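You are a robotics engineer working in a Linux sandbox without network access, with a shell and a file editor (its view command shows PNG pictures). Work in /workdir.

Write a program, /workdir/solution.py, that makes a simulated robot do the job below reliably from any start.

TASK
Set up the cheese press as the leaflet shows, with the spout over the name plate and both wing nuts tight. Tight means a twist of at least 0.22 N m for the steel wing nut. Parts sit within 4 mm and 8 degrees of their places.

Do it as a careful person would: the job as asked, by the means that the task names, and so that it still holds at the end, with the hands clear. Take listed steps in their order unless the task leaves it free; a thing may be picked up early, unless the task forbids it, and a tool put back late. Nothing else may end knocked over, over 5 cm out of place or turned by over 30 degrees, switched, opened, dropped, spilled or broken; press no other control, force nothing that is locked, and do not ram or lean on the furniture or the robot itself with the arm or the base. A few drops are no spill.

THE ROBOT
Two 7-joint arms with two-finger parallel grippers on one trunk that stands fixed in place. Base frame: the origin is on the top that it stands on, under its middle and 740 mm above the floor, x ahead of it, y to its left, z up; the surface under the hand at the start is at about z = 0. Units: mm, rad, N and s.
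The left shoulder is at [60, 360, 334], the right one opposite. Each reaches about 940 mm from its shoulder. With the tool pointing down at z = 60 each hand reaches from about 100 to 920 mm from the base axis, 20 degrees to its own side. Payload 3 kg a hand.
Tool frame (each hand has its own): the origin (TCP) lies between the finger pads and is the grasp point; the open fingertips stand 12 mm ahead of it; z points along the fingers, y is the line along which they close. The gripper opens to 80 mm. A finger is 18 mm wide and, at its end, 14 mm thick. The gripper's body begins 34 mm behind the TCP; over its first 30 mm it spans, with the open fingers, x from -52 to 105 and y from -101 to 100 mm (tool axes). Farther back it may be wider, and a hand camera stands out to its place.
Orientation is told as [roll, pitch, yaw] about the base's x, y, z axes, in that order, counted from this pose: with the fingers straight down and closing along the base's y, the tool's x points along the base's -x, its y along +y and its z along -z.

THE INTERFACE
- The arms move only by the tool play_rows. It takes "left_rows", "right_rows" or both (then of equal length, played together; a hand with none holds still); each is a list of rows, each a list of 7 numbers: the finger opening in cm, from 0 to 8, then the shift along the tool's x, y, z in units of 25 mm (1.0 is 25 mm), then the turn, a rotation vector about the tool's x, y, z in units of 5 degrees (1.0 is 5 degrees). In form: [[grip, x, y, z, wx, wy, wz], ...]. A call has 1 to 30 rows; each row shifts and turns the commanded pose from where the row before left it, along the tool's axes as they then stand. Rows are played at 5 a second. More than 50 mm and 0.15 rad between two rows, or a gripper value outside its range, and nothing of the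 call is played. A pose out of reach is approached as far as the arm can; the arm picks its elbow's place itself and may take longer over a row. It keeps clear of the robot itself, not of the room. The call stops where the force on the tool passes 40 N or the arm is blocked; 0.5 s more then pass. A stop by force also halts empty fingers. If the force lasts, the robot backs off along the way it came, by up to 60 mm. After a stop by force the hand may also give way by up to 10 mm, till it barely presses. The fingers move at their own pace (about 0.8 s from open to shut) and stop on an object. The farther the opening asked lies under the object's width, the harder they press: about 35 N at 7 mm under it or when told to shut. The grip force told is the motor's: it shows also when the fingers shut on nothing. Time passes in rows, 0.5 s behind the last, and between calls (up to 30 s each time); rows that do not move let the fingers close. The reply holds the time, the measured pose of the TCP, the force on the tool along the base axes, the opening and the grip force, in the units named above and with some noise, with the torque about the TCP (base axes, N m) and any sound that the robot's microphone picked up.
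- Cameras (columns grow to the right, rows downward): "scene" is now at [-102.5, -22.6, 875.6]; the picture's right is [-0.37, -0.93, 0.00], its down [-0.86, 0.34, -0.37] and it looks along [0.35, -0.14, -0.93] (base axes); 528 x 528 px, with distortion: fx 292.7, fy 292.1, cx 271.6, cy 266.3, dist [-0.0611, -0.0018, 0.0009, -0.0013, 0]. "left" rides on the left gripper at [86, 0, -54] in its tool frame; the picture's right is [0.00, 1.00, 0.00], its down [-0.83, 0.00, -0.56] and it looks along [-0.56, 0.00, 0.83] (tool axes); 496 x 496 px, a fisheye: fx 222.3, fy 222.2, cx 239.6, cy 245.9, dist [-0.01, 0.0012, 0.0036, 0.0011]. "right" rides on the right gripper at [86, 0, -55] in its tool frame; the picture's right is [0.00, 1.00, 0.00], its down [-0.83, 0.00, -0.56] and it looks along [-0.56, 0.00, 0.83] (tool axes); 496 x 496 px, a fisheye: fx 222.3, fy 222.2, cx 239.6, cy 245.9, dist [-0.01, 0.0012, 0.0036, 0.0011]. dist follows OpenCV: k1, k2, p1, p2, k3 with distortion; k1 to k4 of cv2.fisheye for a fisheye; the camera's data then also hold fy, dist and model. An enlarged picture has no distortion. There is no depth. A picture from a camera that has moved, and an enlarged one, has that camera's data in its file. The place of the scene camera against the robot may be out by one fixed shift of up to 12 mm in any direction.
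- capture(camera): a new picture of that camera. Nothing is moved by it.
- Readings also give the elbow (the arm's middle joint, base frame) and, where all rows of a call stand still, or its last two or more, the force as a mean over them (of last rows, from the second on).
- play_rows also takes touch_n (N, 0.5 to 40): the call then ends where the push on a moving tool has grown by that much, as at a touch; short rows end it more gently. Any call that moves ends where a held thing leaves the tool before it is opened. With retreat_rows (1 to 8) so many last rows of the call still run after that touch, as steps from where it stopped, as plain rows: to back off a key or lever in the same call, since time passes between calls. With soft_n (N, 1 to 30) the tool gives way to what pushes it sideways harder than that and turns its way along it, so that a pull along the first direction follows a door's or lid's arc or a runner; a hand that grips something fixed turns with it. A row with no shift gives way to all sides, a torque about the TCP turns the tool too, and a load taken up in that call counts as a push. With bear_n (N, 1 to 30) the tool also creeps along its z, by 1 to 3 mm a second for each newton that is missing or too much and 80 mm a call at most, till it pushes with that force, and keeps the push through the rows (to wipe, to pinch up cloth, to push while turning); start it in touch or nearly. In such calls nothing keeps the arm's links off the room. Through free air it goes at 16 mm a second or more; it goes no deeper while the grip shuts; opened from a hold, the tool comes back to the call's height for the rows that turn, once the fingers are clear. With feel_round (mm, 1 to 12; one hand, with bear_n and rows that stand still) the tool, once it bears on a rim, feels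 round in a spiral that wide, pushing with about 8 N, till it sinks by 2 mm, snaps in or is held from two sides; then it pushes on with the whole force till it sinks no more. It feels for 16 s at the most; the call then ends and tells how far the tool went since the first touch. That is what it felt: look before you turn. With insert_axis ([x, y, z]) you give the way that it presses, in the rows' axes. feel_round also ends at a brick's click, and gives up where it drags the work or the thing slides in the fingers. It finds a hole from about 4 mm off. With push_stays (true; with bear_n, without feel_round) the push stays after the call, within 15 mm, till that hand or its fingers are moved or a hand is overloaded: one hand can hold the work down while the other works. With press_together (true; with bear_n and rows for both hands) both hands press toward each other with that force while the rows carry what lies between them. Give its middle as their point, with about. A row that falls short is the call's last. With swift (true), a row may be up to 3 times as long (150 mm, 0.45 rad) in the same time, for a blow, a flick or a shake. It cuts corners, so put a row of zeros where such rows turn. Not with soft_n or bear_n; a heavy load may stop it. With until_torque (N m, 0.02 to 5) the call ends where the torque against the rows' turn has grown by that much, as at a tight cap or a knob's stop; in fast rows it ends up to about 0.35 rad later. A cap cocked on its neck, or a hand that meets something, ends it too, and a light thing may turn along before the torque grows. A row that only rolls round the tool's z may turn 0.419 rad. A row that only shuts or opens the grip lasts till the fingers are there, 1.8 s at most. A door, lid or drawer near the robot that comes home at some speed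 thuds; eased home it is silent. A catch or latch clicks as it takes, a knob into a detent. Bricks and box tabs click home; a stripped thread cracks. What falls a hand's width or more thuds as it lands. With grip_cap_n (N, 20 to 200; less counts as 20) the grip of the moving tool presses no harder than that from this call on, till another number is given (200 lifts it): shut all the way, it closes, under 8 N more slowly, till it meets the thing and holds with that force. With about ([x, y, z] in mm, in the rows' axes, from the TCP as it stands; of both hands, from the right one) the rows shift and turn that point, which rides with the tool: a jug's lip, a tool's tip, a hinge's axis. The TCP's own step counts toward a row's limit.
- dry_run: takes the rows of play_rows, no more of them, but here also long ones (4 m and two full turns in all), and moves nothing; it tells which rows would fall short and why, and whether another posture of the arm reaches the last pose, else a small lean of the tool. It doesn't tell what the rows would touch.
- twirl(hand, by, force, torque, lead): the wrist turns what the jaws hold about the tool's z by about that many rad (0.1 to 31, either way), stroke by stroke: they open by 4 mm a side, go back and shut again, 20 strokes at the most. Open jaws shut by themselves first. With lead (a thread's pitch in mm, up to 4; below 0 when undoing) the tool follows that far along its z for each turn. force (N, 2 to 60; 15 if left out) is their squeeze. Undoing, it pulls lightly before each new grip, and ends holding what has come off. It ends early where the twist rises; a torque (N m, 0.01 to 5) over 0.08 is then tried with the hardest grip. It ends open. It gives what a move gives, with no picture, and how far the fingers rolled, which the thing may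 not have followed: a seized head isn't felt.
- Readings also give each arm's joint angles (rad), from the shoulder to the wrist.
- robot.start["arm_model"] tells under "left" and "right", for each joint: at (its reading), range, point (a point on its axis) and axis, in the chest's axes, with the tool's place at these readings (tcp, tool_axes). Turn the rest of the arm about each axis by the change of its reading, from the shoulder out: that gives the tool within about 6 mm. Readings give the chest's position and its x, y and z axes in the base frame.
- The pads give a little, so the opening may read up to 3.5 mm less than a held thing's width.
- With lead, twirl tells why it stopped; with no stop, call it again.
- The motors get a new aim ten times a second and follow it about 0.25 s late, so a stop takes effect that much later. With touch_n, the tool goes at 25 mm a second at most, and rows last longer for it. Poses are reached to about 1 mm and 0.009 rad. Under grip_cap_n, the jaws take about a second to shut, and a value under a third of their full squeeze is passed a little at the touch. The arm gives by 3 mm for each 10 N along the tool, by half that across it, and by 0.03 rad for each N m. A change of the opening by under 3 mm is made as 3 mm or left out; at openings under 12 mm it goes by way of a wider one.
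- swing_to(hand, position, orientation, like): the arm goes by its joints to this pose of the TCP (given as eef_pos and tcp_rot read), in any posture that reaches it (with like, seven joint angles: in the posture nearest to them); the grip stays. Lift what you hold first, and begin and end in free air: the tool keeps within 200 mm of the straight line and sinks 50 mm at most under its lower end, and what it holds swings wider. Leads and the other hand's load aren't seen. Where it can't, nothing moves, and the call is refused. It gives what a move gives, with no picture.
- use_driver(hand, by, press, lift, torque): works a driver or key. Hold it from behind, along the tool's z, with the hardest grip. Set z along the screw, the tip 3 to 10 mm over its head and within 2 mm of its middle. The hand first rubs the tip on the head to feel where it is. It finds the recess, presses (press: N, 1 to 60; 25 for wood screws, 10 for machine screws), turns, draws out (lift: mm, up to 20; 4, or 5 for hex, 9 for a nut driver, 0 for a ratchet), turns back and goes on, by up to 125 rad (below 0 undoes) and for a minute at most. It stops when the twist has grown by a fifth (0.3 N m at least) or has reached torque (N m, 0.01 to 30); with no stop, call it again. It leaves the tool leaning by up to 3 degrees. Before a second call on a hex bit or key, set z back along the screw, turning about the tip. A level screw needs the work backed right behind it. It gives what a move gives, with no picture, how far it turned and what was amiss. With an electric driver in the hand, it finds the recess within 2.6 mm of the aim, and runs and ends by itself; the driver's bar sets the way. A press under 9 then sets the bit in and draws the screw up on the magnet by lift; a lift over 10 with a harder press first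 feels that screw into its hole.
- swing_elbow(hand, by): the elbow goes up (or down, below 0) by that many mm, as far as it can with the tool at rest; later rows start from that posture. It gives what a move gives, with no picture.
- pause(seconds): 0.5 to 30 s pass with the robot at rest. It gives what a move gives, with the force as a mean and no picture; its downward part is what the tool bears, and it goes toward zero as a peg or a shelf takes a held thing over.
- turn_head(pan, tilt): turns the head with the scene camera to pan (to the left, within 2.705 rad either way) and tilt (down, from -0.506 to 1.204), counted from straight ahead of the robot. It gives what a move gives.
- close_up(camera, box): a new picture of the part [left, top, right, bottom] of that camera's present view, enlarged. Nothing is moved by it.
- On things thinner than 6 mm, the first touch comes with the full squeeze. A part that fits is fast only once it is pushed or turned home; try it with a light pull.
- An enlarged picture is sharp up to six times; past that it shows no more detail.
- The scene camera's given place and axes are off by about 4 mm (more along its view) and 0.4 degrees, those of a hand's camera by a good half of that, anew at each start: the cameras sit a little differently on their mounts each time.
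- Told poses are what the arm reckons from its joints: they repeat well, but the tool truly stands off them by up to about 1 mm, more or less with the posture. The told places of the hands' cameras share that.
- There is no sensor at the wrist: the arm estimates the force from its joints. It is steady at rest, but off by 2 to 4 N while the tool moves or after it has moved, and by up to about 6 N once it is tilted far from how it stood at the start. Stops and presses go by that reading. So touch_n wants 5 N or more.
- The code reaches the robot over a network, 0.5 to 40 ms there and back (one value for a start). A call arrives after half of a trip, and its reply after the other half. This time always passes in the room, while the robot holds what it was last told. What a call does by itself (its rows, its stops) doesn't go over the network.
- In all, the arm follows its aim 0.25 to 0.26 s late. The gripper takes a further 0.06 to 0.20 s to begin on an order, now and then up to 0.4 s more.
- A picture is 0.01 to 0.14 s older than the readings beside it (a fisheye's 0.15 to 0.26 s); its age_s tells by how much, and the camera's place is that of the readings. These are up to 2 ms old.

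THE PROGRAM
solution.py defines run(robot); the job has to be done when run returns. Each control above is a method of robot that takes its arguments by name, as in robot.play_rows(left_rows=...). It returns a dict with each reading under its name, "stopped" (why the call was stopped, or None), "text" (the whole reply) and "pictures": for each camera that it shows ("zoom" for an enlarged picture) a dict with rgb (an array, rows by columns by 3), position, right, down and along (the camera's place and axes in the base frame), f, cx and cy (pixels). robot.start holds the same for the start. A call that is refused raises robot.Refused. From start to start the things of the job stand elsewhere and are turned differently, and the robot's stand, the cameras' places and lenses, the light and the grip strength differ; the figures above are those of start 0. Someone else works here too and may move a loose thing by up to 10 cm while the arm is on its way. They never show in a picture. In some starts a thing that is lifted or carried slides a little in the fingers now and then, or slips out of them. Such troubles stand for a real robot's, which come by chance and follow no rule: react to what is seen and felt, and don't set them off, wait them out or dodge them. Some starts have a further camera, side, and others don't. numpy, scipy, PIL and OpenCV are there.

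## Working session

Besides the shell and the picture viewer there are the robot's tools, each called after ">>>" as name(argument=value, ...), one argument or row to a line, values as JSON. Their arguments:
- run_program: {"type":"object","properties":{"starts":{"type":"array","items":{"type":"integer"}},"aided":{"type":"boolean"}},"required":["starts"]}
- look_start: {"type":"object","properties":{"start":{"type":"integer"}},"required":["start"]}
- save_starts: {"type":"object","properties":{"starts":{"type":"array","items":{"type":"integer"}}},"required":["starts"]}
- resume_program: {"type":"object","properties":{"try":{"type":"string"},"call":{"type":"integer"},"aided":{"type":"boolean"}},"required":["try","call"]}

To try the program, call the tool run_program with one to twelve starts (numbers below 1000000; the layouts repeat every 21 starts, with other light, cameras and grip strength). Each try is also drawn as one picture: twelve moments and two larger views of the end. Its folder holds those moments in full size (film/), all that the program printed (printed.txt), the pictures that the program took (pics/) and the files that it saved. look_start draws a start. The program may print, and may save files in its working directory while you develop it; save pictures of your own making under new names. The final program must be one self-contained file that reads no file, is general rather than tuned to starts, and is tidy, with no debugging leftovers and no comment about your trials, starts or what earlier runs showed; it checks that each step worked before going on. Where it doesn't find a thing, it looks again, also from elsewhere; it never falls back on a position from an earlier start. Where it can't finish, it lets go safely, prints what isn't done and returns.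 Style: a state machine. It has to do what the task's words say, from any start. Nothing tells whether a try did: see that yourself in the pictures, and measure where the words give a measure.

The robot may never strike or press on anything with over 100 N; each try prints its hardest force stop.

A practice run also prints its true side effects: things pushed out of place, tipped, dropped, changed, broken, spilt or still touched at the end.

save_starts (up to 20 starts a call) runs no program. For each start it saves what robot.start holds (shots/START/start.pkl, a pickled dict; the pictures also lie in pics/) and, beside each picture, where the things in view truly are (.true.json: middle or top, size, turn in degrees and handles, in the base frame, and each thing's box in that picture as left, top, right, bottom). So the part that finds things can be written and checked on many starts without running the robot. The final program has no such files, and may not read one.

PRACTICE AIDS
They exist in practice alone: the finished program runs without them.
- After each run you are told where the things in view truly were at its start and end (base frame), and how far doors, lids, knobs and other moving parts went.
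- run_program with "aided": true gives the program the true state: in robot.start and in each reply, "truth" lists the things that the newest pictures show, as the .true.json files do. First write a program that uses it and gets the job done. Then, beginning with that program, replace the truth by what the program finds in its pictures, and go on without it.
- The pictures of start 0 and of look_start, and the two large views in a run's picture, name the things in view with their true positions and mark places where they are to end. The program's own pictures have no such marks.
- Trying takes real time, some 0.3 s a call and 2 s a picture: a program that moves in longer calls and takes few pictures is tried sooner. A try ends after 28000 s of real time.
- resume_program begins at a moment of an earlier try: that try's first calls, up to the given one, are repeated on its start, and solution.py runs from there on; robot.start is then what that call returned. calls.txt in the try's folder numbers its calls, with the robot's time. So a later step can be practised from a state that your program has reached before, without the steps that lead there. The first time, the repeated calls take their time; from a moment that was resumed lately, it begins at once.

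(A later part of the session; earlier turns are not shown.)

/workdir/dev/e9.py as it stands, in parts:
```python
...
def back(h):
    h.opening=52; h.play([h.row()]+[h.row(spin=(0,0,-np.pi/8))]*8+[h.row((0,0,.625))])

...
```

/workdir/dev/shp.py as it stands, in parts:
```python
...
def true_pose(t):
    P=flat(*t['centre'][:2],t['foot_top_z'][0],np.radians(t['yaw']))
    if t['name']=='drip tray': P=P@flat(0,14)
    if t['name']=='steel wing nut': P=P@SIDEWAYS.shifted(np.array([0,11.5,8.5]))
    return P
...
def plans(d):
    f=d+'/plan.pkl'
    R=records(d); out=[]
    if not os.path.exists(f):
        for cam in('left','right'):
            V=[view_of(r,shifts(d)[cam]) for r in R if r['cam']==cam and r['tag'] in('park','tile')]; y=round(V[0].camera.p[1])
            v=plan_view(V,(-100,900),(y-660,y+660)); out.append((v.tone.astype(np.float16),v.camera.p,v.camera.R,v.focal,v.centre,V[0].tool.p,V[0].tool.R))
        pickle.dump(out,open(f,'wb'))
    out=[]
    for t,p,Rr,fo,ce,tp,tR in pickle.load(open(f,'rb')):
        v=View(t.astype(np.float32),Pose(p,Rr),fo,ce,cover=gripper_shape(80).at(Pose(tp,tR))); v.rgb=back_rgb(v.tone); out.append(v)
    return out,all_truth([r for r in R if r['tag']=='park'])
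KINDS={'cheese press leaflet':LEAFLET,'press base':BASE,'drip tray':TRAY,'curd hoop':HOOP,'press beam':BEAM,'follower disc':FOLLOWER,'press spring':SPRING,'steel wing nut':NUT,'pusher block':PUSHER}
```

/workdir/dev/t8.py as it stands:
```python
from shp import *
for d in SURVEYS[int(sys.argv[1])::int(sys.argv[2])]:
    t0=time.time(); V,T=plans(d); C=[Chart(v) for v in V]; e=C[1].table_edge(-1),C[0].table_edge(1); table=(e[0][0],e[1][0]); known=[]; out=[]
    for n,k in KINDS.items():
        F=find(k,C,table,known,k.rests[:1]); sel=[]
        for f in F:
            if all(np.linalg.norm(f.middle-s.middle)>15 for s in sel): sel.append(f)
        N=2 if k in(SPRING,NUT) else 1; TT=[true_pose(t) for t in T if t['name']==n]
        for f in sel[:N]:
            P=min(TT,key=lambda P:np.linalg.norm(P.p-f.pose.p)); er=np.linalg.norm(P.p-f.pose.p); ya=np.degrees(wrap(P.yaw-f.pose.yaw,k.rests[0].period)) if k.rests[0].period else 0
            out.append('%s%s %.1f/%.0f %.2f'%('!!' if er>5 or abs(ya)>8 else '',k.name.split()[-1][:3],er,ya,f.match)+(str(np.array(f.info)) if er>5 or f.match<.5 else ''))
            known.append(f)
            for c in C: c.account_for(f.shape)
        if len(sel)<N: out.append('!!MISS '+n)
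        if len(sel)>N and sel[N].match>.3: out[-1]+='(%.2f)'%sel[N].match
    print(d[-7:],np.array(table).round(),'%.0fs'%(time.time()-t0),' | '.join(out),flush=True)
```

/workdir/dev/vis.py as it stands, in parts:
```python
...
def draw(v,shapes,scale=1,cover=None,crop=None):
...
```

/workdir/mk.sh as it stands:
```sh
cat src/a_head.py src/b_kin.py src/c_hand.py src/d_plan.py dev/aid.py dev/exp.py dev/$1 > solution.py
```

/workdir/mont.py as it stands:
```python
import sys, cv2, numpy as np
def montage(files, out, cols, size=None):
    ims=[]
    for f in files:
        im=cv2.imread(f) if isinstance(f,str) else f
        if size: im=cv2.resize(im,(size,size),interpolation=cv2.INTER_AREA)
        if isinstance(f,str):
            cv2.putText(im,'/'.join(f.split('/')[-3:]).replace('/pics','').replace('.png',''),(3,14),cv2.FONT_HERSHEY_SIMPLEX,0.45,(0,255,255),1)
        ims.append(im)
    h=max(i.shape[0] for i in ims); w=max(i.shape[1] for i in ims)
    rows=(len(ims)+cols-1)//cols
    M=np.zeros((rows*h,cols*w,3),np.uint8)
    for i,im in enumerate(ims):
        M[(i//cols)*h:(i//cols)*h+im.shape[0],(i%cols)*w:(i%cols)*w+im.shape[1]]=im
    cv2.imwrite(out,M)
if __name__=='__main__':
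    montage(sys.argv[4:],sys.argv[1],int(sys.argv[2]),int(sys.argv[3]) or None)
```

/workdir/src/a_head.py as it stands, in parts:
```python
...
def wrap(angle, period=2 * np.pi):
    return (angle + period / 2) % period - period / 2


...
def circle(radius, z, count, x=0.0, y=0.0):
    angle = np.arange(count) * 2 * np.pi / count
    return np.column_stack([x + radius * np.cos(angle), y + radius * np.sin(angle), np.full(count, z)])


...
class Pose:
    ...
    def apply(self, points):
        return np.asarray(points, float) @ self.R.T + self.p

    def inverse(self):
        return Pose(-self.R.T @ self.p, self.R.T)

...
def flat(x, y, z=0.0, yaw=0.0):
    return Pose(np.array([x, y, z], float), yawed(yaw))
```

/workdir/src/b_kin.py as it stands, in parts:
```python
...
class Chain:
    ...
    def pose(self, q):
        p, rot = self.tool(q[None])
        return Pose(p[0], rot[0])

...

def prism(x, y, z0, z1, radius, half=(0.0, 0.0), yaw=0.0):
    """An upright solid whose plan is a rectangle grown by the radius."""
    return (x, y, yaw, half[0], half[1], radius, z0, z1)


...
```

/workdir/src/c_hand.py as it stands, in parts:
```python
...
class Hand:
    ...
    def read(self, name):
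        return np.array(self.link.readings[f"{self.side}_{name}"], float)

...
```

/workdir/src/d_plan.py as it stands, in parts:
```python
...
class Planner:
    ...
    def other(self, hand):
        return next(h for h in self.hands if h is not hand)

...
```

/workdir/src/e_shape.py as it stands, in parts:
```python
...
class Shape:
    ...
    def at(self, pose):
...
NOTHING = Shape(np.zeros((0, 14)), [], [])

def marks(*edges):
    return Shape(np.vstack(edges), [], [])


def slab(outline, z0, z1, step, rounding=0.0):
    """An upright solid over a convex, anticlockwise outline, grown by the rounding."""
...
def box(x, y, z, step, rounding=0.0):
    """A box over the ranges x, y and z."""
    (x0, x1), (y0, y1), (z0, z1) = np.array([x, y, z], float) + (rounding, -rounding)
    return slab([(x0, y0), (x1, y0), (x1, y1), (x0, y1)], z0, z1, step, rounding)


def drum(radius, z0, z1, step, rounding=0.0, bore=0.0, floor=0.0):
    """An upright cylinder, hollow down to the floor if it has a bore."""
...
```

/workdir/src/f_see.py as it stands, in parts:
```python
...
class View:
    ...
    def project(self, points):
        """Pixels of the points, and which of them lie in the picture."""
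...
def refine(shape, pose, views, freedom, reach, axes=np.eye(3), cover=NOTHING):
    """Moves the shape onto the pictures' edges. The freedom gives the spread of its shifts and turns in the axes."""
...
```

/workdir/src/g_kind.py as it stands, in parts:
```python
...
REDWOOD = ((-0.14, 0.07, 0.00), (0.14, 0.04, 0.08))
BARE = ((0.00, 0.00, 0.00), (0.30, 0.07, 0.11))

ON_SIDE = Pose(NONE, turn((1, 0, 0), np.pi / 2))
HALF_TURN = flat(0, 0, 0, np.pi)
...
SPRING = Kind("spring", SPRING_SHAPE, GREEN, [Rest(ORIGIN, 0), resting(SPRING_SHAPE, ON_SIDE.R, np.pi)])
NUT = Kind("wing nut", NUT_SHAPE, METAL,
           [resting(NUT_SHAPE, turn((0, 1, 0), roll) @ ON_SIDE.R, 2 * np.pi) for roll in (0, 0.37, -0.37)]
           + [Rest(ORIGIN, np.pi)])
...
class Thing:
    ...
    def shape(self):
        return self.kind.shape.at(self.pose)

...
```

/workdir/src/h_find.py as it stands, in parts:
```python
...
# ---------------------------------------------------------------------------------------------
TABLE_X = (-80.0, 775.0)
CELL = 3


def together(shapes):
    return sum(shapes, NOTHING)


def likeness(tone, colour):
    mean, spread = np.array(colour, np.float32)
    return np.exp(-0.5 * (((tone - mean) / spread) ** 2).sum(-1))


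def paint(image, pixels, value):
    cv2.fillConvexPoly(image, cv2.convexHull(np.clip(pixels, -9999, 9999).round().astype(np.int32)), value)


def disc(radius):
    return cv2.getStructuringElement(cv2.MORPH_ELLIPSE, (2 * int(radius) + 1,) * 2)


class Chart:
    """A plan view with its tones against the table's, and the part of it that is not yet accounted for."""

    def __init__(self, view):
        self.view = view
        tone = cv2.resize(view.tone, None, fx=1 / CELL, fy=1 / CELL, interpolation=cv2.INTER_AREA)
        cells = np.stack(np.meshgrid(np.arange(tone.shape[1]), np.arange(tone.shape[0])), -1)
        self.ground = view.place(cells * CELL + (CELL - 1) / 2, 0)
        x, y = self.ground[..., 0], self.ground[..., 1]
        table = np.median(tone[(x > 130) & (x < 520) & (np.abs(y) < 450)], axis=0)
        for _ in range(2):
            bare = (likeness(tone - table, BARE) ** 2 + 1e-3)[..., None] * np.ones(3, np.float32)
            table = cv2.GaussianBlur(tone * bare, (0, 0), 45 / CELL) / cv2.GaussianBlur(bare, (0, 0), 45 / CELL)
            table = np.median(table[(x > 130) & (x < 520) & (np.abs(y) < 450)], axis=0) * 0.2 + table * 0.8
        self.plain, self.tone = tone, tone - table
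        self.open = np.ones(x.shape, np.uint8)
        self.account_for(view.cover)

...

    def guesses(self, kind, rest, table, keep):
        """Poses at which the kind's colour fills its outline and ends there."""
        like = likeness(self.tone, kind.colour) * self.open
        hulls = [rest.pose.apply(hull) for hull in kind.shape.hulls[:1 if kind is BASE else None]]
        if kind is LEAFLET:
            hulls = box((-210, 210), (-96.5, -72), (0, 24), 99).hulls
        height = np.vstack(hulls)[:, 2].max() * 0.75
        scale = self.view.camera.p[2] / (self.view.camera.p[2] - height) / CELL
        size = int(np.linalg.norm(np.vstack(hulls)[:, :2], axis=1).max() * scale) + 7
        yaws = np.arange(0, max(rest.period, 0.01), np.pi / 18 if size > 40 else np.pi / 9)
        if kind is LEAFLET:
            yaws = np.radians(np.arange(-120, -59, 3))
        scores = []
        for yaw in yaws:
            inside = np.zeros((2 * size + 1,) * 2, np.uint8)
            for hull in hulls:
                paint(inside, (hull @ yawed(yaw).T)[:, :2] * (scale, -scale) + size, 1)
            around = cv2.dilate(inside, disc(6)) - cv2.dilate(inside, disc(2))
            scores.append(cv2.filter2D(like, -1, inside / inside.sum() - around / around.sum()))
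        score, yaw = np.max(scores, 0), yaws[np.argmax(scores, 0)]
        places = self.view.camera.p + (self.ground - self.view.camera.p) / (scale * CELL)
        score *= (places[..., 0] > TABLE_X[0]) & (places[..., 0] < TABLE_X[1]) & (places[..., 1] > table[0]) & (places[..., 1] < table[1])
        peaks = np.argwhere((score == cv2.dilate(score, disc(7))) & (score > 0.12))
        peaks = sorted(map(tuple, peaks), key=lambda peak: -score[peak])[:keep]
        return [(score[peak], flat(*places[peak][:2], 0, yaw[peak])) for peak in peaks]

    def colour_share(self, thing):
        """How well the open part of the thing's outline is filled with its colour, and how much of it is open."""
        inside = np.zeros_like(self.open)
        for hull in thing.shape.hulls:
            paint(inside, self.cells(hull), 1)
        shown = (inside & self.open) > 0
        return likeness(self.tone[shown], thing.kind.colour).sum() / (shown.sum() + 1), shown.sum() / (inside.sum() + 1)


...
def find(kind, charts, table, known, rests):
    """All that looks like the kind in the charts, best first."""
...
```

```bash
cd /workdir && sed -i "s/all_truth(\[r for r in R if r\['tag'\]=='park'\])/all_truth([r for r in R if r['tag'] in('park','tile')])/" dev/shp.py && sed -i 's/for t in T if t\[.name.\]==n\]/for t in T if t["name"]==n] or [flat(9999,0)]/' dev/t8.py && python - <<'E'
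import sys; sys.path.insert(0,'dev')
from shp import *
V,T=plans(SURVEYS[0]); print([t['name'] for t in T])
E
(python dev/t8.py 0 2 > /tmp/a & python dev/t8.py 1 2 >/tmp/b; wait); cat /tmp/a /tmp/b
```

```text
['press base', 'drip tray', 'curd hoop', 'follower disc', 'pusher block', 'press beam', 'press spring', 'press spring', 'steel wing nut', 'steel wing nut']
start22 [-629.  770.] 6s !!lea 9353.4/85 0.68[ 0.34  0.74  0.49  0.88 67.  ] | bas 0.1/0 0.79 | tra 0.8/0 0.86 | hoo 1.4/0 0.79(0.40) | bea 2.1/1 0.92(0.68) | fol 2.3/0 0.73 | spr 1.6/0 0.87 | spr 2.0/0 0.87 | nut 1.5/1 0.83 | nut 1.4/2 0.77(0.57) | pus 2.3/0 0.57(0.31)
start24 [-526.  865.] 5s !!lea 9363.7/91 0.59[ 0.29  0.62  0.37  0.81 94.5 ](0.32) | bas 1.9/0 0.86(0.36) | tra 2.2/-1 0.84(0.36) | hoo 2.9/0 0.86(0.43) | bea 3.4/-0 0.91 | fol 0.3/0 0.78 | spr 3.5/0 0.88 | spr 3.8/0 0.87 | nut 0.3/0 0.78 | nut 0.5/-1 0.77(0.66) | pus 1.4/0 0.78
start27 [-430.  965.] 5s !!lea 9373.1/93 0.61[  0.36   0.64   0.46   0.83 101.5 ](0.46) | bas 1.1/0 0.77 | tra 0.7/-0 0.75 | hoo 4.4/0 0.63(0.44) | bea 3.9/0 0.92 | fol 3.9/0 0.80 | !!spr 5.9/0 0.88[  0.68   0.92   0.57   0.99 104.5 ] | !!spr 5.4/0 0.86[  0.71   0.9    0.56   0.99 104.5 ] | nut 1.8/0 0.84 | nut 1.8/-1 0.82(0.49) | pus 1.1/0 0.68
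start31 [-501.  567.] 5s !!lea 9371.6/90 0.53[  0.37   0.56   0.4    0.95 109.  ](0.41) | bas 2.7/0 0.79(0.43) | tra 3.9/-0 0.87 | hoo 3.7/0 0.88(0.31) | bea 3.9/-0 0.91(0.70) | !!fol 5.3/0 0.75[  0.69   0.78   0.6    1.   123.5 ] | spr 3.4/0 0.89 | !!MISS press spring | nut 2.9/-1 0.80 | !!nut 386.3/-19 0.53[ 0.53  0.58  0.58  0.99 55.  ](0.42) | pus 4.5/0 0.54
start33 [-430.  962.] 5s !!lea 9372.6/91 0.64[ 0.33  0.68  0.4   0.85 83.  ](0.51) | bas 1.9/0 0.87(0.46) | tra 2.8/-0 0.86 | hoo 3.6/0 0.88(0.44) | bea 2.3/0 0.93 | fol 1.9/0 0.78 | spr 2.3/0 0.90 | spr 4.1/0 0.88 | nut 2.1/1 0.83 | nut 4.5/-0 0.80(0.43) | pus 2.9/0 0.77
start36 [-427.  966.] 5s !!lea 9349.7/94 0.61[ 0.39  0.67  0.41  0.76 98.  ](0.48) | bas 2.8/-0 0.78(0.51) | tra 2.3/0 0.79(0.32) | hoo 2.8/0 0.88(0.43) | bea 2.5/-0 0.95 | fol 1.9/0 0.81 | spr 3.6/0 0.88 | spr 3.1/0 0.83 | nut 2.4/0 0.82 | nut 3.9/1 0.79(0.43) | pus 3.1/0 0.46[  0.46   0.48   0.41   1.   104.  ]
start40 [-724.  670.] 5s !!lea 9387.4/91 0.60[ 0.37  0.65  0.54  1.   63.5 ](0.37) | bas 2.4/-0 0.81 | tra 2.8/1 0.80 | hoo 3.0/0 0.79(0.36) | bea 2.8/-0 0.86 | fol 5.0/0 0.68 | spr 2.1/0 0.87 | spr 3.3/0 0.87 | nut 2.9/-1 0.78 | nut 3.2/-0 0.77(0.56) | pus 4.2/0 0.56
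start29 [-494.  570.] 5s !!lea 9401.8/82 0.54[  0.35   0.56   0.4    0.97 112.  ] | bas 4.2/-0 0.84 | tra 3.5/0 0.84 | hoo 3.8/0 0.76 | bea 4.0/-0 0.90 | !!fol 1115.4/0 0.19[  0.17   0.51   0.13   1.   123.5 ] | spr 4.3/0 0.88 | spr 4.4/0 0.87 | !!nut 5.2/1 0.78[ 0.56  0.82  0.51  0.99 93.5 ] | !!nut 541.2/178 0.55[ 0.49  0.61  0.49  0.98 47.  ](0.50) | pus 4.8/0 0.54
start35 [-525.  866.] 5s !!lea 9380.4/93 0.63[ 0.28  0.66  0.36  0.82 95.  ](0.37) | bas 1.5/0 0.86(0.57) | tra 1.5/-0 0.85 | hoo 2.4/0 0.91(0.32) | bea 3.5/-0 0.91(0.65) | fol 2.5/0 0.79 | spr 3.0/0 0.89 | spr 2.6/0 0.88 | nut 3.1/0 0.82 | nut 2.2/1 0.80(0.62) | pus 2.2/0 0.72
start39 [-927.  469.] 5s !!lea 9349.7/89 0.79[ 0.32  0.85  0.37  0.84 72.  ] | bas 1.0/1 0.84(0.47) | tra 2.0/-0 0.86 | hoo 1.0/0 0.89 | bea 1.1/0 0.92 | fol 1.2/0 0.80 | spr 1.2/0 0.88 | spr 1.8/0 0.87 | nut 0.9/-0 0.83 | nut 1.7/1 0.79(0.53) | pus 1.5/0 0.76
start45 [-527.  871.] 6s !!lea 9366.6/91 0.62[ 0.33  0.66  0.37  0.79 91.5 ](0.41) | bas 0.7/0 0.85(0.39) | tra 1.4/-0 0.88(0.37) | hoo 1.0/0 0.91 | bea 1.6/-0 0.92 | fol 4.1/0 0.79 | spr 1.0/0 0.90 | spr 0.3/0 0.90 | nut 0.8/0 0.81 | nut 5.0/0 0.77(0.64) | pus 1.3/0 0.80
start52 [-498.  575.] 5s !!lea 9375.2/90 0.56[ 0.3   0.6   0.46  1.   61.  ](0.55) | bas 1.5/0 0.84(0.41) | tra 2.1/-0 0.87 | hoo 1.1/0 0.92 | bea 1.0/-0 0.92(0.69) | fol 1.0/0 0.77 | spr 0.7/0 0.91 | !!MISS press spring | nut 0.8/-1 0.81 | !!nut 864.0/167 0.65[ 0.44  0.69  0.36  0.99 97.5 ](0.49) | pus 1.0/0 0.58
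start57 [-1002.   963.] 5s !!lea 9341.1/93 0.62[ 0.42  0.65  0.45  0.8  92.  ](0.52) | bas 3.0/-0 0.82 | tra 1.8/-1 0.82 | hoo 4.4/0 0.81(0.50) | bea 4.2/-0 0.95 | fol 3.8/0 0.81 | !!spr 5.3/0 0.88[  0.71   0.93   0.49   0.99 104.5 ] | !!spr 5.1/0 0.88[  0.66   0.92   0.48   0.99 104.5 ] | nut 4.3/-0 0.80 | !!nut 5.2/1 0.79[ 0.5   0.83  0.43  0.99 92.5 ](0.50) | pus 4.6/0 0.56
start23 [-583.  568.] 6s !!lea 9382.9/99 0.60[  0.31   0.62   0.36   0.93 102.  ] | bas 2.3/0 0.89 | tra 1.1/1 0.88 | hoo 0.4/0 0.79 | !!bea 560.5/88 0.51[ 0.19  0.66  0.28  1.   81.5 ](0.47) | fol 0.6/0 0.81 | spr 1.7/0 0.86 | spr 1.6/0 0.86 | nut 1.0/-0 0.79 | nut 1.4/0 0.78(0.66) | pus 2.0/0 0.73
start25 [-927.  471.] 5s !!lea 9371.0/86 0.59[  0.34   0.62   0.37   0.96 105.  ] | bas 4.5/-1 0.87(0.55) | tra 2.7/-1 0.87 | hoo 1.4/0 0.88(0.33) | bea 2.6/0 0.89 | fol 1.7/0 0.77 | spr 2.5/0 0.90 | spr 2.0/0 0.88 | nut 1.2/1 0.79 | nut 1.6/-0 0.79(0.54) | pus 0.5/0 0.72
start28 [-633.  769.] 6s !!lea 9385.1/87 0.60[  0.31   0.62   0.4    0.9  110.  ] | bas 0.5/0 0.87(0.36) | tra 0.3/-0 0.83(0.43) | hoo 0.5/0 0.89(0.44) | bea 3.2/-0 0.93(0.66) | fol 3.6/0 0.78 | spr 4.0/0 0.92 | spr 4.5/0 0.90 | nut 3.9/1 0.80 | nut 0.7/-0 0.76(0.47) | pus 4.7/0 0.60
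start32 [-726.  667.] 5s !!lea 9356.6/95 0.57[ 0.35  0.6   0.4   0.96 96.  ] | bas 2.0/-0 0.87(0.39) | tra 0.9/0 0.86(0.72) | hoo 2.0/0 0.68 | bea 2.7/0 0.93(0.68) | fol 1.8/0 0.77 | spr 1.8/0 0.90 | spr 1.4/0 0.88 | nut 1.7/2 0.79 | nut 4.3/-3 0.78(0.59) | pus 1.0/0 0.64
start34 [-826.  567.] 5s !!lea 9369.8/86 0.56[  0.31   0.59   0.39   0.97 107.  ] | bas 3.3/0 0.86 | tra 0.8/-0 0.82 | hoo 3.2/0 0.69(0.35) | bea 1.5/-0 0.93 | fol 0.7/0 0.85 | spr 0.4/0 0.92 | spr 1.8/0 0.90 | nut 0.3/-2 0.85 | nut 1.4/1 0.83(0.59) | pus 2.4/0 0.64
start37 [-528.  869.] 5s !!lea 9358.0/94 0.64[  0.32   0.67   0.39   0.81 101.5 ](0.50) | bas 1.8/1 0.83(0.40) | tra 2.3/-0 0.85(0.35) | hoo 1.0/0 0.89 | bea 0.9/-1 0.95 | fol 1.5/0 0.74 | spr 2.0/0 0.89 | spr 1.2/0 0.89 | nut 1.5/-1 0.81 | nut 1.0/-0 0.79(0.63) | pus 1.1/0 0.71
start26 [-430.  967.] 5s !!lea 9386.2/82 0.72[ 0.31  0.76  0.37  0.8  77.  ](0.52) | bas 0.8/0 0.82 | tra 0.3/-0 0.86(0.34) | hoo 0.9/0 0.90 | bea 2.3/0 0.91 | fol 1.7/0 0.76 | spr 0.9/0 0.89 | spr 0.6/0 0.89 | nut 1.6/-1 0.84 | nut 2.4/-1 0.77(0.64) | pus 0.9/0 0.76
start30 [-931.  470.] 4s !!lea 9372.5/84 0.67[  0.35   0.71   0.35   0.85 100.  ] | bas 2.7/-0 0.87(0.52) | tra 1.8/-1 0.87 | hoo 3.5/0 0.91 | bea 4.1/0 0.93 | fol 4.1/0 0.81 | spr 4.4/0 0.89 | spr 3.3/0 0.89 | nut 2.4/1 0.83 | nut 4.4/-1 0.80(0.56) | pus 2.0/0 0.67
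start38 [-528.  869.] 6s !!lea 9363.3/94 0.76[ 0.3   0.84  0.39  0.79 63.5 ](0.51) | bas 1.5/-0 0.77(0.42) | tra 1.4/0 0.65(0.35) | hoo 1.7/0 0.84(0.42) | bea 1.5/-0 0.93 | fol 1.9/0 0.81 | spr 2.1/0 0.89 | spr 2.8/0 0.83 | nut 2.1/0 0.79 | nut 2.5/0 0.73(0.63) | pus 2.2/0 0.57
start43 [-630.  769.] 5s !!lea 9350.2/85 0.77[ 0.32  0.83  0.45  0.8  61.  ] | bas 4.5/-0 0.80 | tra 0.9/-0 0.75 | hoo 2.1/0 0.81(0.39) | bea 3.2/0 0.91(0.62) | fol 3.3/0 0.70 | spr 2.8/0 0.89 | spr 3.2/0 0.88 | nut 1.7/1 0.86 | nut 2.8/-4 0.79(0.64) | pus 2.1/0 0.64(0.34)
start48 [-429.  963.] 5s !!lea 9378.2/92 0.61[  0.29   0.64   0.37   0.83 100.5 ] | bas 0.5/0 0.77 | tra 1.0/-0 0.86(0.38) | hoo 0.9/0 0.77 | bea 2.2/-0 0.66(0.52) | fol 1.0/0 0.74 | spr 0.8/0 0.90 | spr 1.1/0 0.89 | nut 2.0/0 0.76 | nut 2.4/-1 0.73(0.62) | pus 0.2/0 0.69
start54 [-424.  963.] 5s !!lea 9373.7/91 0.66[ 0.32  0.71  0.42  0.79 84.  ](0.52) | bas 3.3/0 0.86(0.48) | tra 3.4/-0 0.87 | hoo 4.9/0 0.89(0.43) | bea 4.9/-0 0.94 | !!fol 5.9/0 0.77[  0.69   0.8    0.61   1.   123.5 ] | !!spr 5.2/0 0.90[  0.65   0.94   0.47   0.99 104.5 ] | !!spr 5.7/0 0.89[  0.59   0.94   0.46   0.99 104.  ] | !!nut 5.6/1 0.81[ 0.57  0.85  0.52  0.99 91.5 ] | nut 4.9/1 0.80(0.45) | pus 3.1/0 0.80
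```

```bash
cd /workdir && python - <<'E'
s=open('src/b_kin.py').read()
a=s.index('def prism(')
s=s[:a]+'''def prism(x, y, z0, z1, radius, half=(0.0, 0.0), yaw=0.0, taper=0.0):
    """An upright solid whose plan is a rectangle grown by the radius; with taper, its -y side slopes back."""
    return (x, y, yaw, half[0], half[1], radius, z0, z1, taper)


def prism_distance(points, prisms):
    """Distance from each point to the nearest of the prisms."""
    nearest = np.full(points.shape[:-1], 1e3, np.float32)
    x, y, z = np.moveaxis(points.astype(np.float32), -1, 0)
    for cx, cy, yaw, hx, hy, radius, z0, z1, taper in np.array(prisms, np.float32).reshape(-1, 9):
        span = hx + hy + radius + 110
        close = (z < z1 + 110) & (np.abs(x - cx) < span) & (np.abs(y - cy) < span)
        dx, dy, dz = x[close] - cx, y[close] - cy, np.maximum(z0 - z[close], z[close] - z1)
        u = np.abs(dx * np.cos(yaw) + dy * np.sin(yaw)) - hx
        v = dy * np.cos(yaw) - dx * np.sin(yaw)
        v = np.maximum(v - hy, (taper * z[close] - hy - v) / np.hypot(1, taper))
        side = np.hypot(np.maximum(u, 0), np.maximum(v, 0)) + np.minimum(np.maximum(u, v), 0) - radius
        distance = np.hypot(np.maximum(side, 0), np.maximum(dz, 0)) + np.minimum(np.maximum(side, dz), 0)
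        nearest[close] = np.minimum(nearest[close], distance)
    return nearest


def prism_round(points, z0, z1, margin):
    """The upright box or cylinder that holds the points more closely."""
    plan = points[:, :2].astype(np.float32)
    centre, radius = cv2.minEnclosingCircle(plan)
    middle, size, angle = cv2.minAreaRect(plan)
    if np.pi * radius ** 2 < size[0] * size[1]:
        return prism(*centre, z0, z1, radius + margin)
    return prism(*middle, z0, z1, margin, np.array(size) / 2, np.radians(angle))


'''
open('src/b_kin.py','w').write(s)
s=open('src/h_find.py').read()
s=s.replace('TABLE_X = (-80.0, 775.0)\n','TABLE_X, TABLE_LENGTH, WALL_GAP = (-80.0, 775.0), 1395.0, 70.0\n')
a=s.index('        self.account_for(view.cover)'); b=s.index('    def guesses')
s=s[:a]+'''        self.account_for(view.cover + ROBOT_SHAPE)

    def cells(self, points):
        return (self.view.project(points)[0] - (CELL - 1) / 2) / CELL

    def silhouette(self, shape):
        inside = np.zeros_like(self.open)
        for hull in shape.hulls:
            paint(inside, self.cells(hull), 1)
        return inside

    def account_for(self, shape, margin=0):
        self.open &= 1 - cv2.dilate(self.silhouette(shape), disc(margin / CELL))

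    def left_edge(self):
        """The y of the table's edge along the wall."""
        x, y = self.ground[0, :, 0], self.ground[3:-3, 0, 1]
        rows = np.median(self.plain[:, (x > 130) & (x < 700), 1:], axis=1)
        step = np.linalg.norm(rows[6:] - rows[:-6], axis=1) + np.linalg.norm(rows[4:-2] - rows[2:-4], axis=1)
        return y[(step * (y > 420)).argmax()]

    def clutter(self, table):
        """Solids round what stands on this half of the table and is not accounted for."""
        strange = (likeness(self.tone, ANY_BARE) < 0.2) & on_table(self.ground, table, 8) & (self.ground[..., 0] > 140)
        count, labels = cv2.connectedComponents(cv2.morphologyEx(strange * self.open, cv2.MORPH_OPEN, disc(3)))
        patches = [self.ground[labels == label] for label in range(1, count)]
        return [prism_round(patch, 0, min(175, 2 * CELL * np.sqrt(len(patch))), 12) for patch in patches
                if patch[:, 1].mean() * self.view.camera.p[1] > 0]

'''+s[b:]
s=s.replace("score *= (places[..., 0] > TABLE_X[0]) & (places[..., 0] < TABLE_X[1]) & (places[..., 1] > table[0]) & (places[..., 1] < table[1])","score *= on_table(places, table, 0)")
s=s.replace('''        inside = np.zeros_like(self.open)
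        for hull in thing.shape.hulls:
            paint(inside, self.cells(hull), 1)
        shown =''','''        inside = self.silhouette(thing.shape)
        shown =''')
s=s.replace('class Chart:','''def on_table(points, table, margin):
    """Which points lie on the table, whose left edge is at y = table."""
    x, y = points[..., 0], points[..., 1]
    return (x > TABLE_X[0] + margin) & (x < TABLE_X[1] - margin) & (y > table - TABLE_LENGTH + margin) & (y < table - margin)


class Chart:''')
s=s.replace('''def together(shapes):
    return sum(shapes, NOTHING)


''','')
s=s.replace('CELL = 3\n','''CELL = 3
ROBOT_SHAPE = drum(62, 0, 140, 99) + drum(40, 0, 450, 99) + together(
    (box((-95, 85), (-100, 100), (0, 40), 99) + drum(78, 0, 140, 99).at(flat(50, 0))
     + drum(68, 0, 450, 99).at(flat(60, 0))).at(flat(0, y)) for y in (-360, 360))
''')
s+='''

def pick_out(kind, count, charts, table, known, doubted=()):
    """Up to so many things of the kind, which are then accounted for. Other rests are tried if the first is poor."""
    def worth(thing):
        return thing.match * 0.7 ** sum(k is kind and np.linalg.norm(p - thing.middle) < 15 for k, p in doubted)

    found = []
    for rests in (kind.rests[:1], kind.rests[1:]):
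        found = sorted(found + find(kind, charts, table, known, rests), key=worth, reverse=True)
        best = []
        for thing in found:
            if worth(thing) > 0.35 and all(np.linalg.norm(thing.middle - other.middle) > 17 for other in best):
                best.append(thing)
        if len(best) >= count and worth(best[count - 1]) > 0.7:
            break
    for thing in best[:count]:
        for chart in charts:
            chart.account_for(thing.shape, 6)
    return best[:count]
'''
open('src/h_find.py','w').write(s)
s=open('src/e_shape.py').read()
s=s.replace('def marks(*edges):','''def together(shapes):
    return sum(shapes, NOTHING)


def marks(*edges):''')
open('src/e_shape.py','w').write(s)
s=open('src/g_kind.py').read()
s=s.replace('BARE = ((0.00, 0.00, 0.00), (0.30, 0.07, 0.11))\n','BARE = ((0.00, 0.00, 0.00), (0.30, 0.07, 0.11))\nANY_BARE = ((-0.05, 0.00, 0.00), (0.25, 0.06, 0.08))\n')
open('src/g_kind.py','w').write(s)
E
cat > dev/t8.py <<'E'
from shp import *
ims=[]
for d in SURVEYS[int(sys.argv[1])::int(sys.argv[2])]:
    t0=time.time(); V,T=plans(d); C=[Chart(v) for v in V]; table=C[0].left_edge(); known=[]; out=[]
    from lay import things as th
    T2=th(int(d.split('start')[1])%21); T=T+[t for t in T2 if t['name'] in('cheese press leaflet','canning jar')]
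    for n,k in KINDS.items():
        N=2 if k in(SPRING,NUT) else 1; TT=[true_pose(t) for t in T if t['name']==n] or [flat(9999,0)]
        sel=pick_out(k,N+(k is NUT),C,table,known)
        for f in sel[:N]:
            P=min(TT,key=lambda P:np.linalg.norm(P.p-f.pose.p)); er=np.linalg.norm(P.p-f.pose.p); ya=np.degrees(wrap(P.yaw-f.pose.yaw,k.rests[0].period)) if k.rests[0].period else 0
            if er>6.5 or abs(ya)>5 or f.match<.6: out.append('%s%s %.1f/%.0f %.2f'%('!!' if er>6.5 or abs(ya)>8 else '',k.name.split()[-1][:3],er,ya,f.match)+(str(np.array(f.info))+str(P.inverse().apply(f.pose.p)) if er>6.5 or f.match<.5 else ''))
            known.append(f)
        if len(sel)<N: out.append('!!MISS '+n)
        if len(sel)>N: out.append('extra %.2f %s'%(sel[N].match,sel[N].pose.p.round()))
    cl=[p for c in C for p in c.clutter(table)]
    J=[t for t in T if t['name']=='canning jar']; cov=[float(prism_distance(circle(t['size'][0]/2,t['size'][2],12,*t['centre'][:2]),cl).max().round()) for t in J]
    print(d[-7:],round(table),'%.0fs'%(time.time()-t0),' | '.join(out),'jars',cov,len(cl),flush=True)
    if len(ims)<4:
        for v in V:
            im=draw(v,[k.shape for k in known])
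            for p in cl:
                q=flat(p[0],p[1],0,p[2]).apply([(a*(p[3]+p[5]),b*(p[4]+p[5]),0) for a,b in((1,1),(1,-1),(-1,-1),(-1,1))]); cv2.polylines(im,[v.project(q)[0].astype(np.int32)],True,(255,255,255),2)
            ims.append(cv2.resize(im,None,fx=.6,fy=.6,interpolation=cv2.INTER_AREA))
montage([ims[k] for k in(0,2,1,3)],'pics/m%d.png'%(1+int(sys.argv[1])),2)
E
(python dev/t8.py 0 2 > /tmp/a & python dev/t8.py 1 2 >/tmp/b; wait); cat /tmp/a /tmp/b
```

```text
start22 770 8s extra 0.63 [ 587. -539.    8.] | pus 2.3/0 0.57 jars [27.0] 4
start24 865 8s lea 1.5/-0 0.59 | extra 0.66 [ 601. -420.    0.] jars [-6.0, -9.0, -3.0] 4
start27 962 7s extra 0.73 [ 602. -327.    0.] jars [] 4
start31 567 8s lea 3.7/0 0.53 | extra 0.61 [650. 267.   8.] | pus 4.5/0 0.54 jars [-5.0] 4
start33 959 7s extra 0.68 [ 602. -326.    0.] jars [32.0] 3
start36 966 7s extra 0.69 [ 599. -323.   -0.] | pus 3.1/0 0.46[  0.46   0.48   0.41   1.   104.  ][2.94 1.   0.  ] jars [40.0] 5
start40 670 7s lea 5.2/0 0.60 | extra 0.60 [ 597. -628.    8.] | pus 4.2/0 0.56 jars [-6.0, -8.0] 4
start29 570 7s !!MISS cheese press leaflet | extra 0.67 [ 514. -232.    8.] | pus 4.8/0 0.54 jars [-9.0] 5
start35 866 7s extra 0.66 [ 599. -418.    0.] jars [-3.0, 0.0, -4.0] 4
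start39 469 7s !!MISS cheese press leaflet | extra 0.62 [660. 305.   0.] jars [-6.0] 5
start45 871 7s extra 0.67 [ 595. -433.    0.] jars [-3.0, 6.0, -2.0] 5
start52 572 7s !!lea 12.0/0 0.56[ 0.3   0.6   0.46  1.   61.  ][-11.78  -2.06   0.  ] | extra 0.67 [649. 415.   8.] | pus 1.0/0 0.58 jars [-6.0] 5
start57 963 7s extra 0.70 [ 602. -315.    0.] | pus 4.6/0 0.56 jars [-5.0] 3
start23 568 7s lea 1.7/-0 0.60 | extra 0.66 [655. 408.   8.] jars [5.0, -3.0] 4
start25 471 8s !!MISS cheese press leaflet | extra 0.65 [ 554. -296.    8.] jars [0.0, -5.0] 6
start28 769 8s extra 0.70 [ 601. -532.    0.] | pus 4.7/0 0.60 jars [28.0, -3.0] 4
start32 667 9s lea 3.0/-0 0.57 | extra 0.61 [ 607. -612.    8.] jars [27.0] 4
start34 567 8s !!MISS cheese press leaflet | extra 0.65 [ 546. -261.    8.] jars [-5.0, -9.0] 6
start37 869 7s extra 0.70 [ 600. -432.    0.] jars [0.0, 34.0, -7.0] 4
start26 964 7s extra 0.68 [ 592. -323.    8.] jars [23.0, -8.0, 34.0, -8.0] 4
start30 470 7s !!MISS cheese press leaflet | extra 0.63 [668. 168.   0.] jars [3.0] 5
start38 869 8s extra 0.67 [ 599. -432.   -0.] | pus 2.2/0 0.57 jars [28.0] 5
start43 769 7s extra 0.68 [ 592. -539.    8.] jars [25.0] 4
start48 963 9s extra 0.64 [657. 825.   8.] jars [] 4
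start54 963 7s extra 0.66 [ 593. -321.    8.] jars [35.0] 5
```

View /workdir/pics/m1.png

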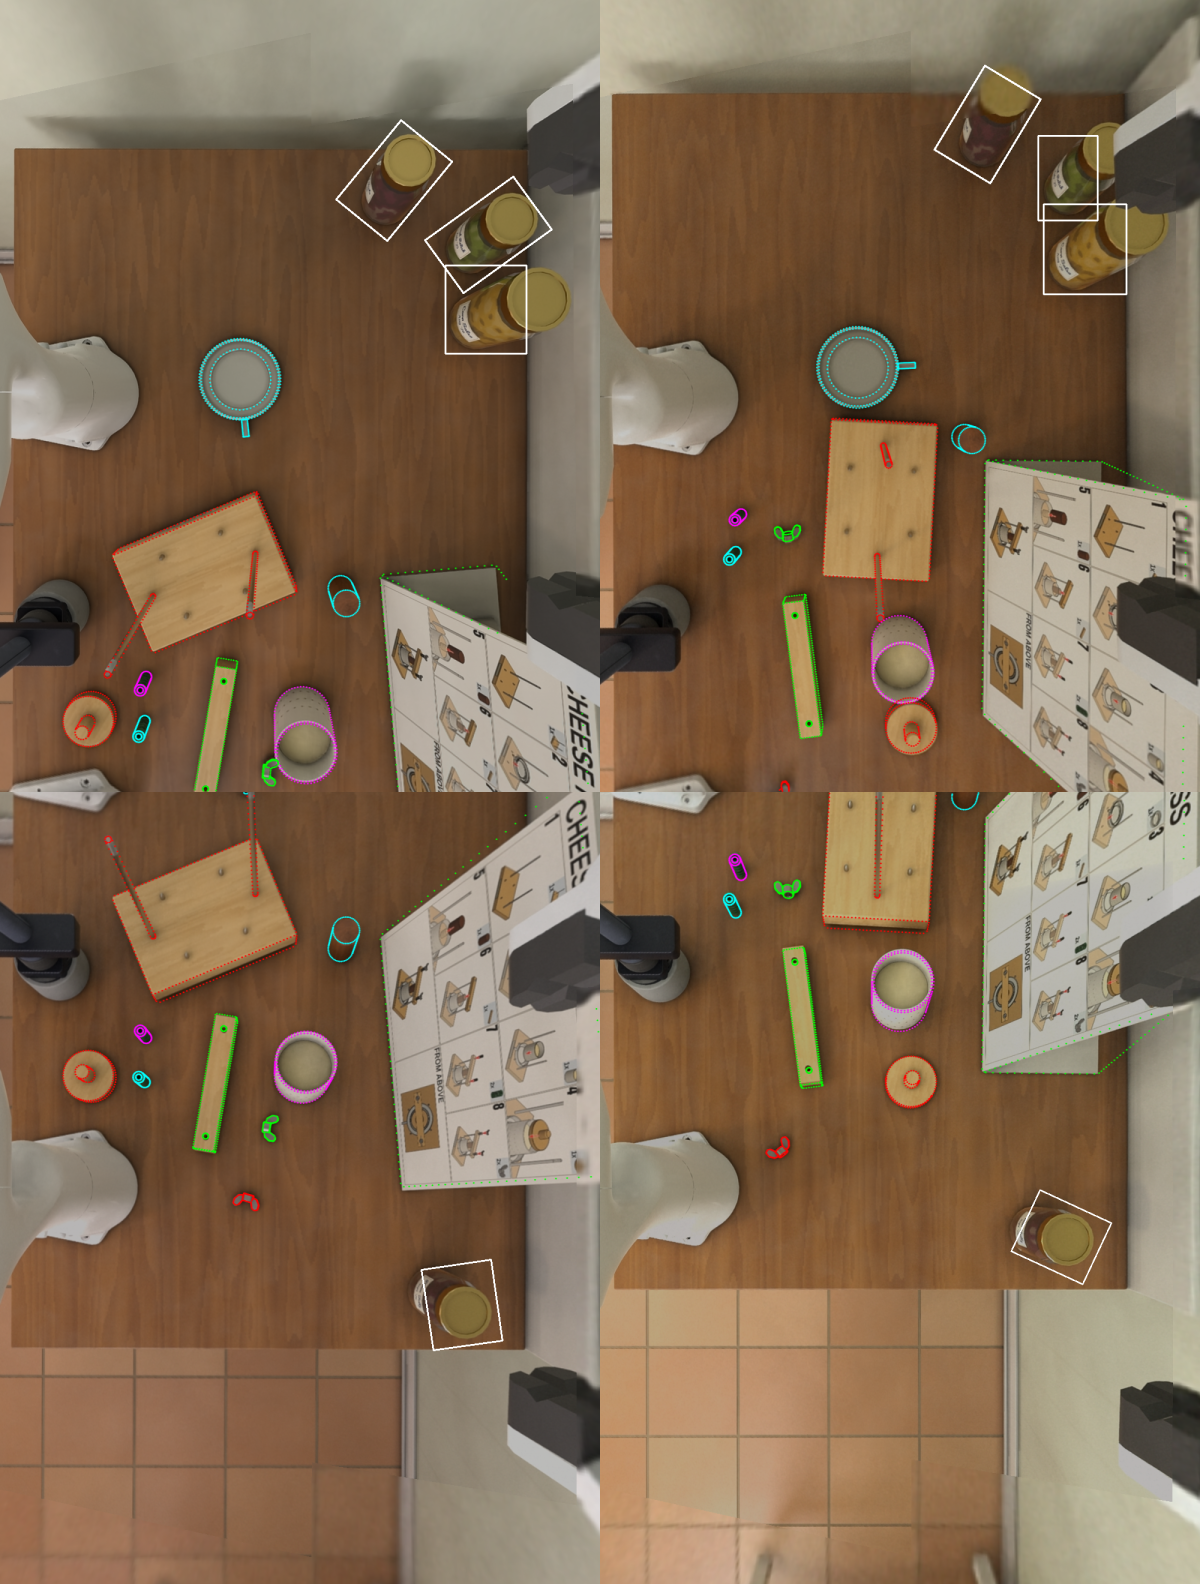

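```bash
cd /workdir && cat > dev/t9.py <<'E'
from shp import *
from lay import things as th
to_card = Pose(NONE, np.array([[0, 0, 1], [1, 0, 0], [0, 1, 0]], float))
def mk(p): return slab([(-96.5, 0), (p[0]+1, p[1]-1), (p[0], p[1])], -p[2], p[2], 12).at(to_card)
D=[]
for d in SURVEYS[:12]:
    V,T=plans(d); t=[t for t in th(int(d.split('start')[1])%21) if t['name']=='cheese press leaflet']
    if t: D+=[(v,true_pose(t[0])) for v in V if abs(v.camera.p[1]-t[0]['centre'][1])<350]; print(t[0])
for y in(39,50,60,70,80,90,96):
    print(y,[round(np.mean([refine(mk((y,265,w)),P,[v],ON_TABLE,6).match for v,P in D]),2) for w in(208,210)])
V,T=plans(SURVEYS[3]); C=[Chart(v) for v in V]; print([(c.guesses(LEAFLET,LEAFLET.rests[0],471,3)) for c in C]); print([(f.match,f.info) for f in find(LEAFLET,C,471,[],LEAFLET.rests)])
montage([cv2.resize(V[1].rgb[...,::-1],None,fx=.7,fy=.7)],'pics/m1.png',1)
E
python dev/t9.py
```

```text
{'name': 'cheese press leaflet', 'centre': [647.0, -145.0, 133.0], 'size': [420.0, 193.0, 265.0], 'yaw': -85.0, 'tilt': 0, 'foot_top_z': [0.0, 265.0], 'box': [-7, 156, 236, 395]}
{'name': 'cheese press leaflet', 'centre': [625.0, -430.0, 133.0], 'size': [420.0, 193.0, 265.0], 'yaw': -99.0, 'tilt': 0, 'foot_top_z': [0.0, 265.0], 'box': [-11, 182, 162, 405]}
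{'name': 'cheese press leaflet', 'centre': [634.0, 42.0, 133.0], 'size': [420.0, 193.0, 265.0], 'yaw': -91.0, 'tilt': 0, 'foot_top_z': [0.0, 265.0], 'box': [-11, 189, 169, 393]}
{'name': 'cheese press leaflet', 'centre': [633.0, -384.0, 133.0], 'size': [420.0, 193.0, 265.0], 'yaw': -86.0, 'tilt': 0, 'foot_top_z': [0.0, 265.0], 'box': [-11, 101, 166, 306]}
{'name': 'cheese press leaflet', 'centre': [621.0, 24.0, 133.0], 'size': [420.0, 193.0, 265.0], 'yaw': -92.0, 'tilt': 0, 'foot_top_z': [0.0, 265.0], 'box': [4, 246, 177, 392]}
{'name': 'cheese press leaflet', 'centre': [617.0, -192.0, 133.0], 'size': [420.0, 193.0, 265.0], 'yaw': -87.0, 'tilt': 0, 'foot_top_z': [0.0, 265.0], 'box': [-9, 161, 161, 392]}
{'name': 'cheese press leaflet', 'centre': [631.0, -323.0, 133.0], 'size': [420.0, 193.0, 265.0], 'yaw': -90.0, 'tilt': 0, 'foot_top_z': [0.0, 265.0], 'box': [-9, 136, 224, 335]}
{'name': 'cheese press leaflet', 'centre': [645.0, -315.0, 133.0], 'size': [420.0, 193.0, 265.0], 'yaw': -95.0, 'tilt': 0, 'foot_top_z': [0.0, 265.0], 'box': [-10, 167, 240, 397]}
{'name': 'cheese press leaflet', 'centre': [623.0, 77.0, 133.0], 'size': [420.0, 193.0, 265.0], 'yaw': -91.0, 'tilt': 0, 'foot_top_z': [0.0, 265.0], 'box': [15, 253, 185, 394]}
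{'name': 'cheese press leaflet', 'centre': [633.0, -342.0, 133.0], 'size': [420.0, 193.0, 265.0], 'yaw': -86.0, 'tilt': 0, 'foot_top_z': [0.0, 265.0], 'box': [-10, 129, 184, 330]}
{'name': 'cheese press leaflet', 'centre': [651.0, 2.0, 133.0], 'size': [420.0, 193.0, 265.0], 'yaw': -93.0, 'tilt': 0, 'foot_top_z': [0.0, 265.0], 'box': [-12, 253, 161, 415]}
{'name': 'cheese press leaflet', 'centre': [638.0, 6.0, 133.0], 'size': [420.0, 193.0, 265.0], 'yaw': -94.0, 'tilt': 0, 'foot_top_z': [0.0, 265.0], 'box': [-9, 158, 174, 359]}
39 [np.float64(0.56), np.float64(0.6)]
50 [np.float64(0.66), np.float64(0.68)]
60 [np.float64(0.76), np.float64(0.67)]
70 [np.float64(0.74), np.float64(0.76)]
80 [np.float64(0.68), np.float64(0.72)]
90 [np.float64(0.66), np.float64(0.68)]
96 [np.float64(0.65), np.float64(0.66)]
[[(np.float32(0.20377937), Pose(p=array([ 625.69, -283.11,    0.  ]), R=array([[ 0.,  1.,  0.],
       [-1.,  0.,  0.],
       [ 0.,  0.,  1.]]))), (np.float32(0.20377554), Pose(p=array([ 625.69, -233.42,    0.  ]), R=array([[ 0.,  1.,  0.],
       [-1.,  0.,  0.],
       [ 0.,  0.,  1.]]))), (np.float32(0.20377386), Pose(p=array([ 625.69, -192.49,    0.  ]), R=array([[ 0.,  1.,  0.],
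       [-1.,  0.,  0.],
       [ 0.,  0.,  1.]])))], [(np.float32(0.35251534), Pose(p=array([ -2.85, 283.18,   0.  ]), R=array([[ 0.,  1.,  0.],
       [-1.,  0.,  0.],
       [ 0.,  0.,  1.]]))), (np.float32(0.35251534), Pose(p=array([ -2.85, 280.26,   0.  ]), R=array([[ 0.,  1.,  0.],
       [-1.,  0.,  0.],
       [ 0.,  0.,  1.]]))), (np.float32(0.35251534), Pose(p=array([ -2.85, 277.34,   0.  ]), R=array([[ 0.,  1.,  0.],
       [-1.,  0.,  0.],
       [ 0.,  0.,  1.]])))]]
[(np.float64(0.2076756914271349), (np.float32(0.20377937), np.float64(0.25329196537394044), np.float64(0.30992460121490095), np.float64(0.9998191354675349), np.float64(62.5))), (np.float64(0.1513640928680571), (np.float32(0.20377554), np.float64(0.21475466587025013), np.float64(0.2637011322155923), np.float64(0.9994495665336453), np.float64(72.5))), (np.float64(0.04665045902383969), (np.float32(0.35251534), np.float64(0.36584783999571113), np.float64(0.07178017569946085), np.float64(0.5514692293476252), np.float64(46.0))), (np.float64(0.04345026152940486), (np.float32(0.35251534), np.float64(0.3444620724877643), np.float64(0.0716130669741707), np.float64(0.5468007312614259), np.float64(46.0))), (np.float64(0.03635927213313981), (np.float32(0.35251534), np.float64(0.26157413680658054), np.float64(0.05966990943515603), np.float64(0.7084930401452492), np.float64(58.0))), (np.float64(0.03485424126367805), (np.float32(0.35251534), np.float64(0.2591640473774698), np.float64(0.057828756311724544), np.float64(0.7087967644084934), np.float64(56.5))), (np.float64(0.03443062968888184), (np.float32(0.35251534), np.float64(0.254155642605164), np.float64(0.058427679847915165), np.float64(0.706661234467305), np.float64(56.5))), (np.float64(0.023762083545191635), (np.float32(0.35251534), np.float64(0.26258757066087873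), np.float64(0.038369848989222174), np.float64(0.7131847531764216), np.float64(62.5)))]
```

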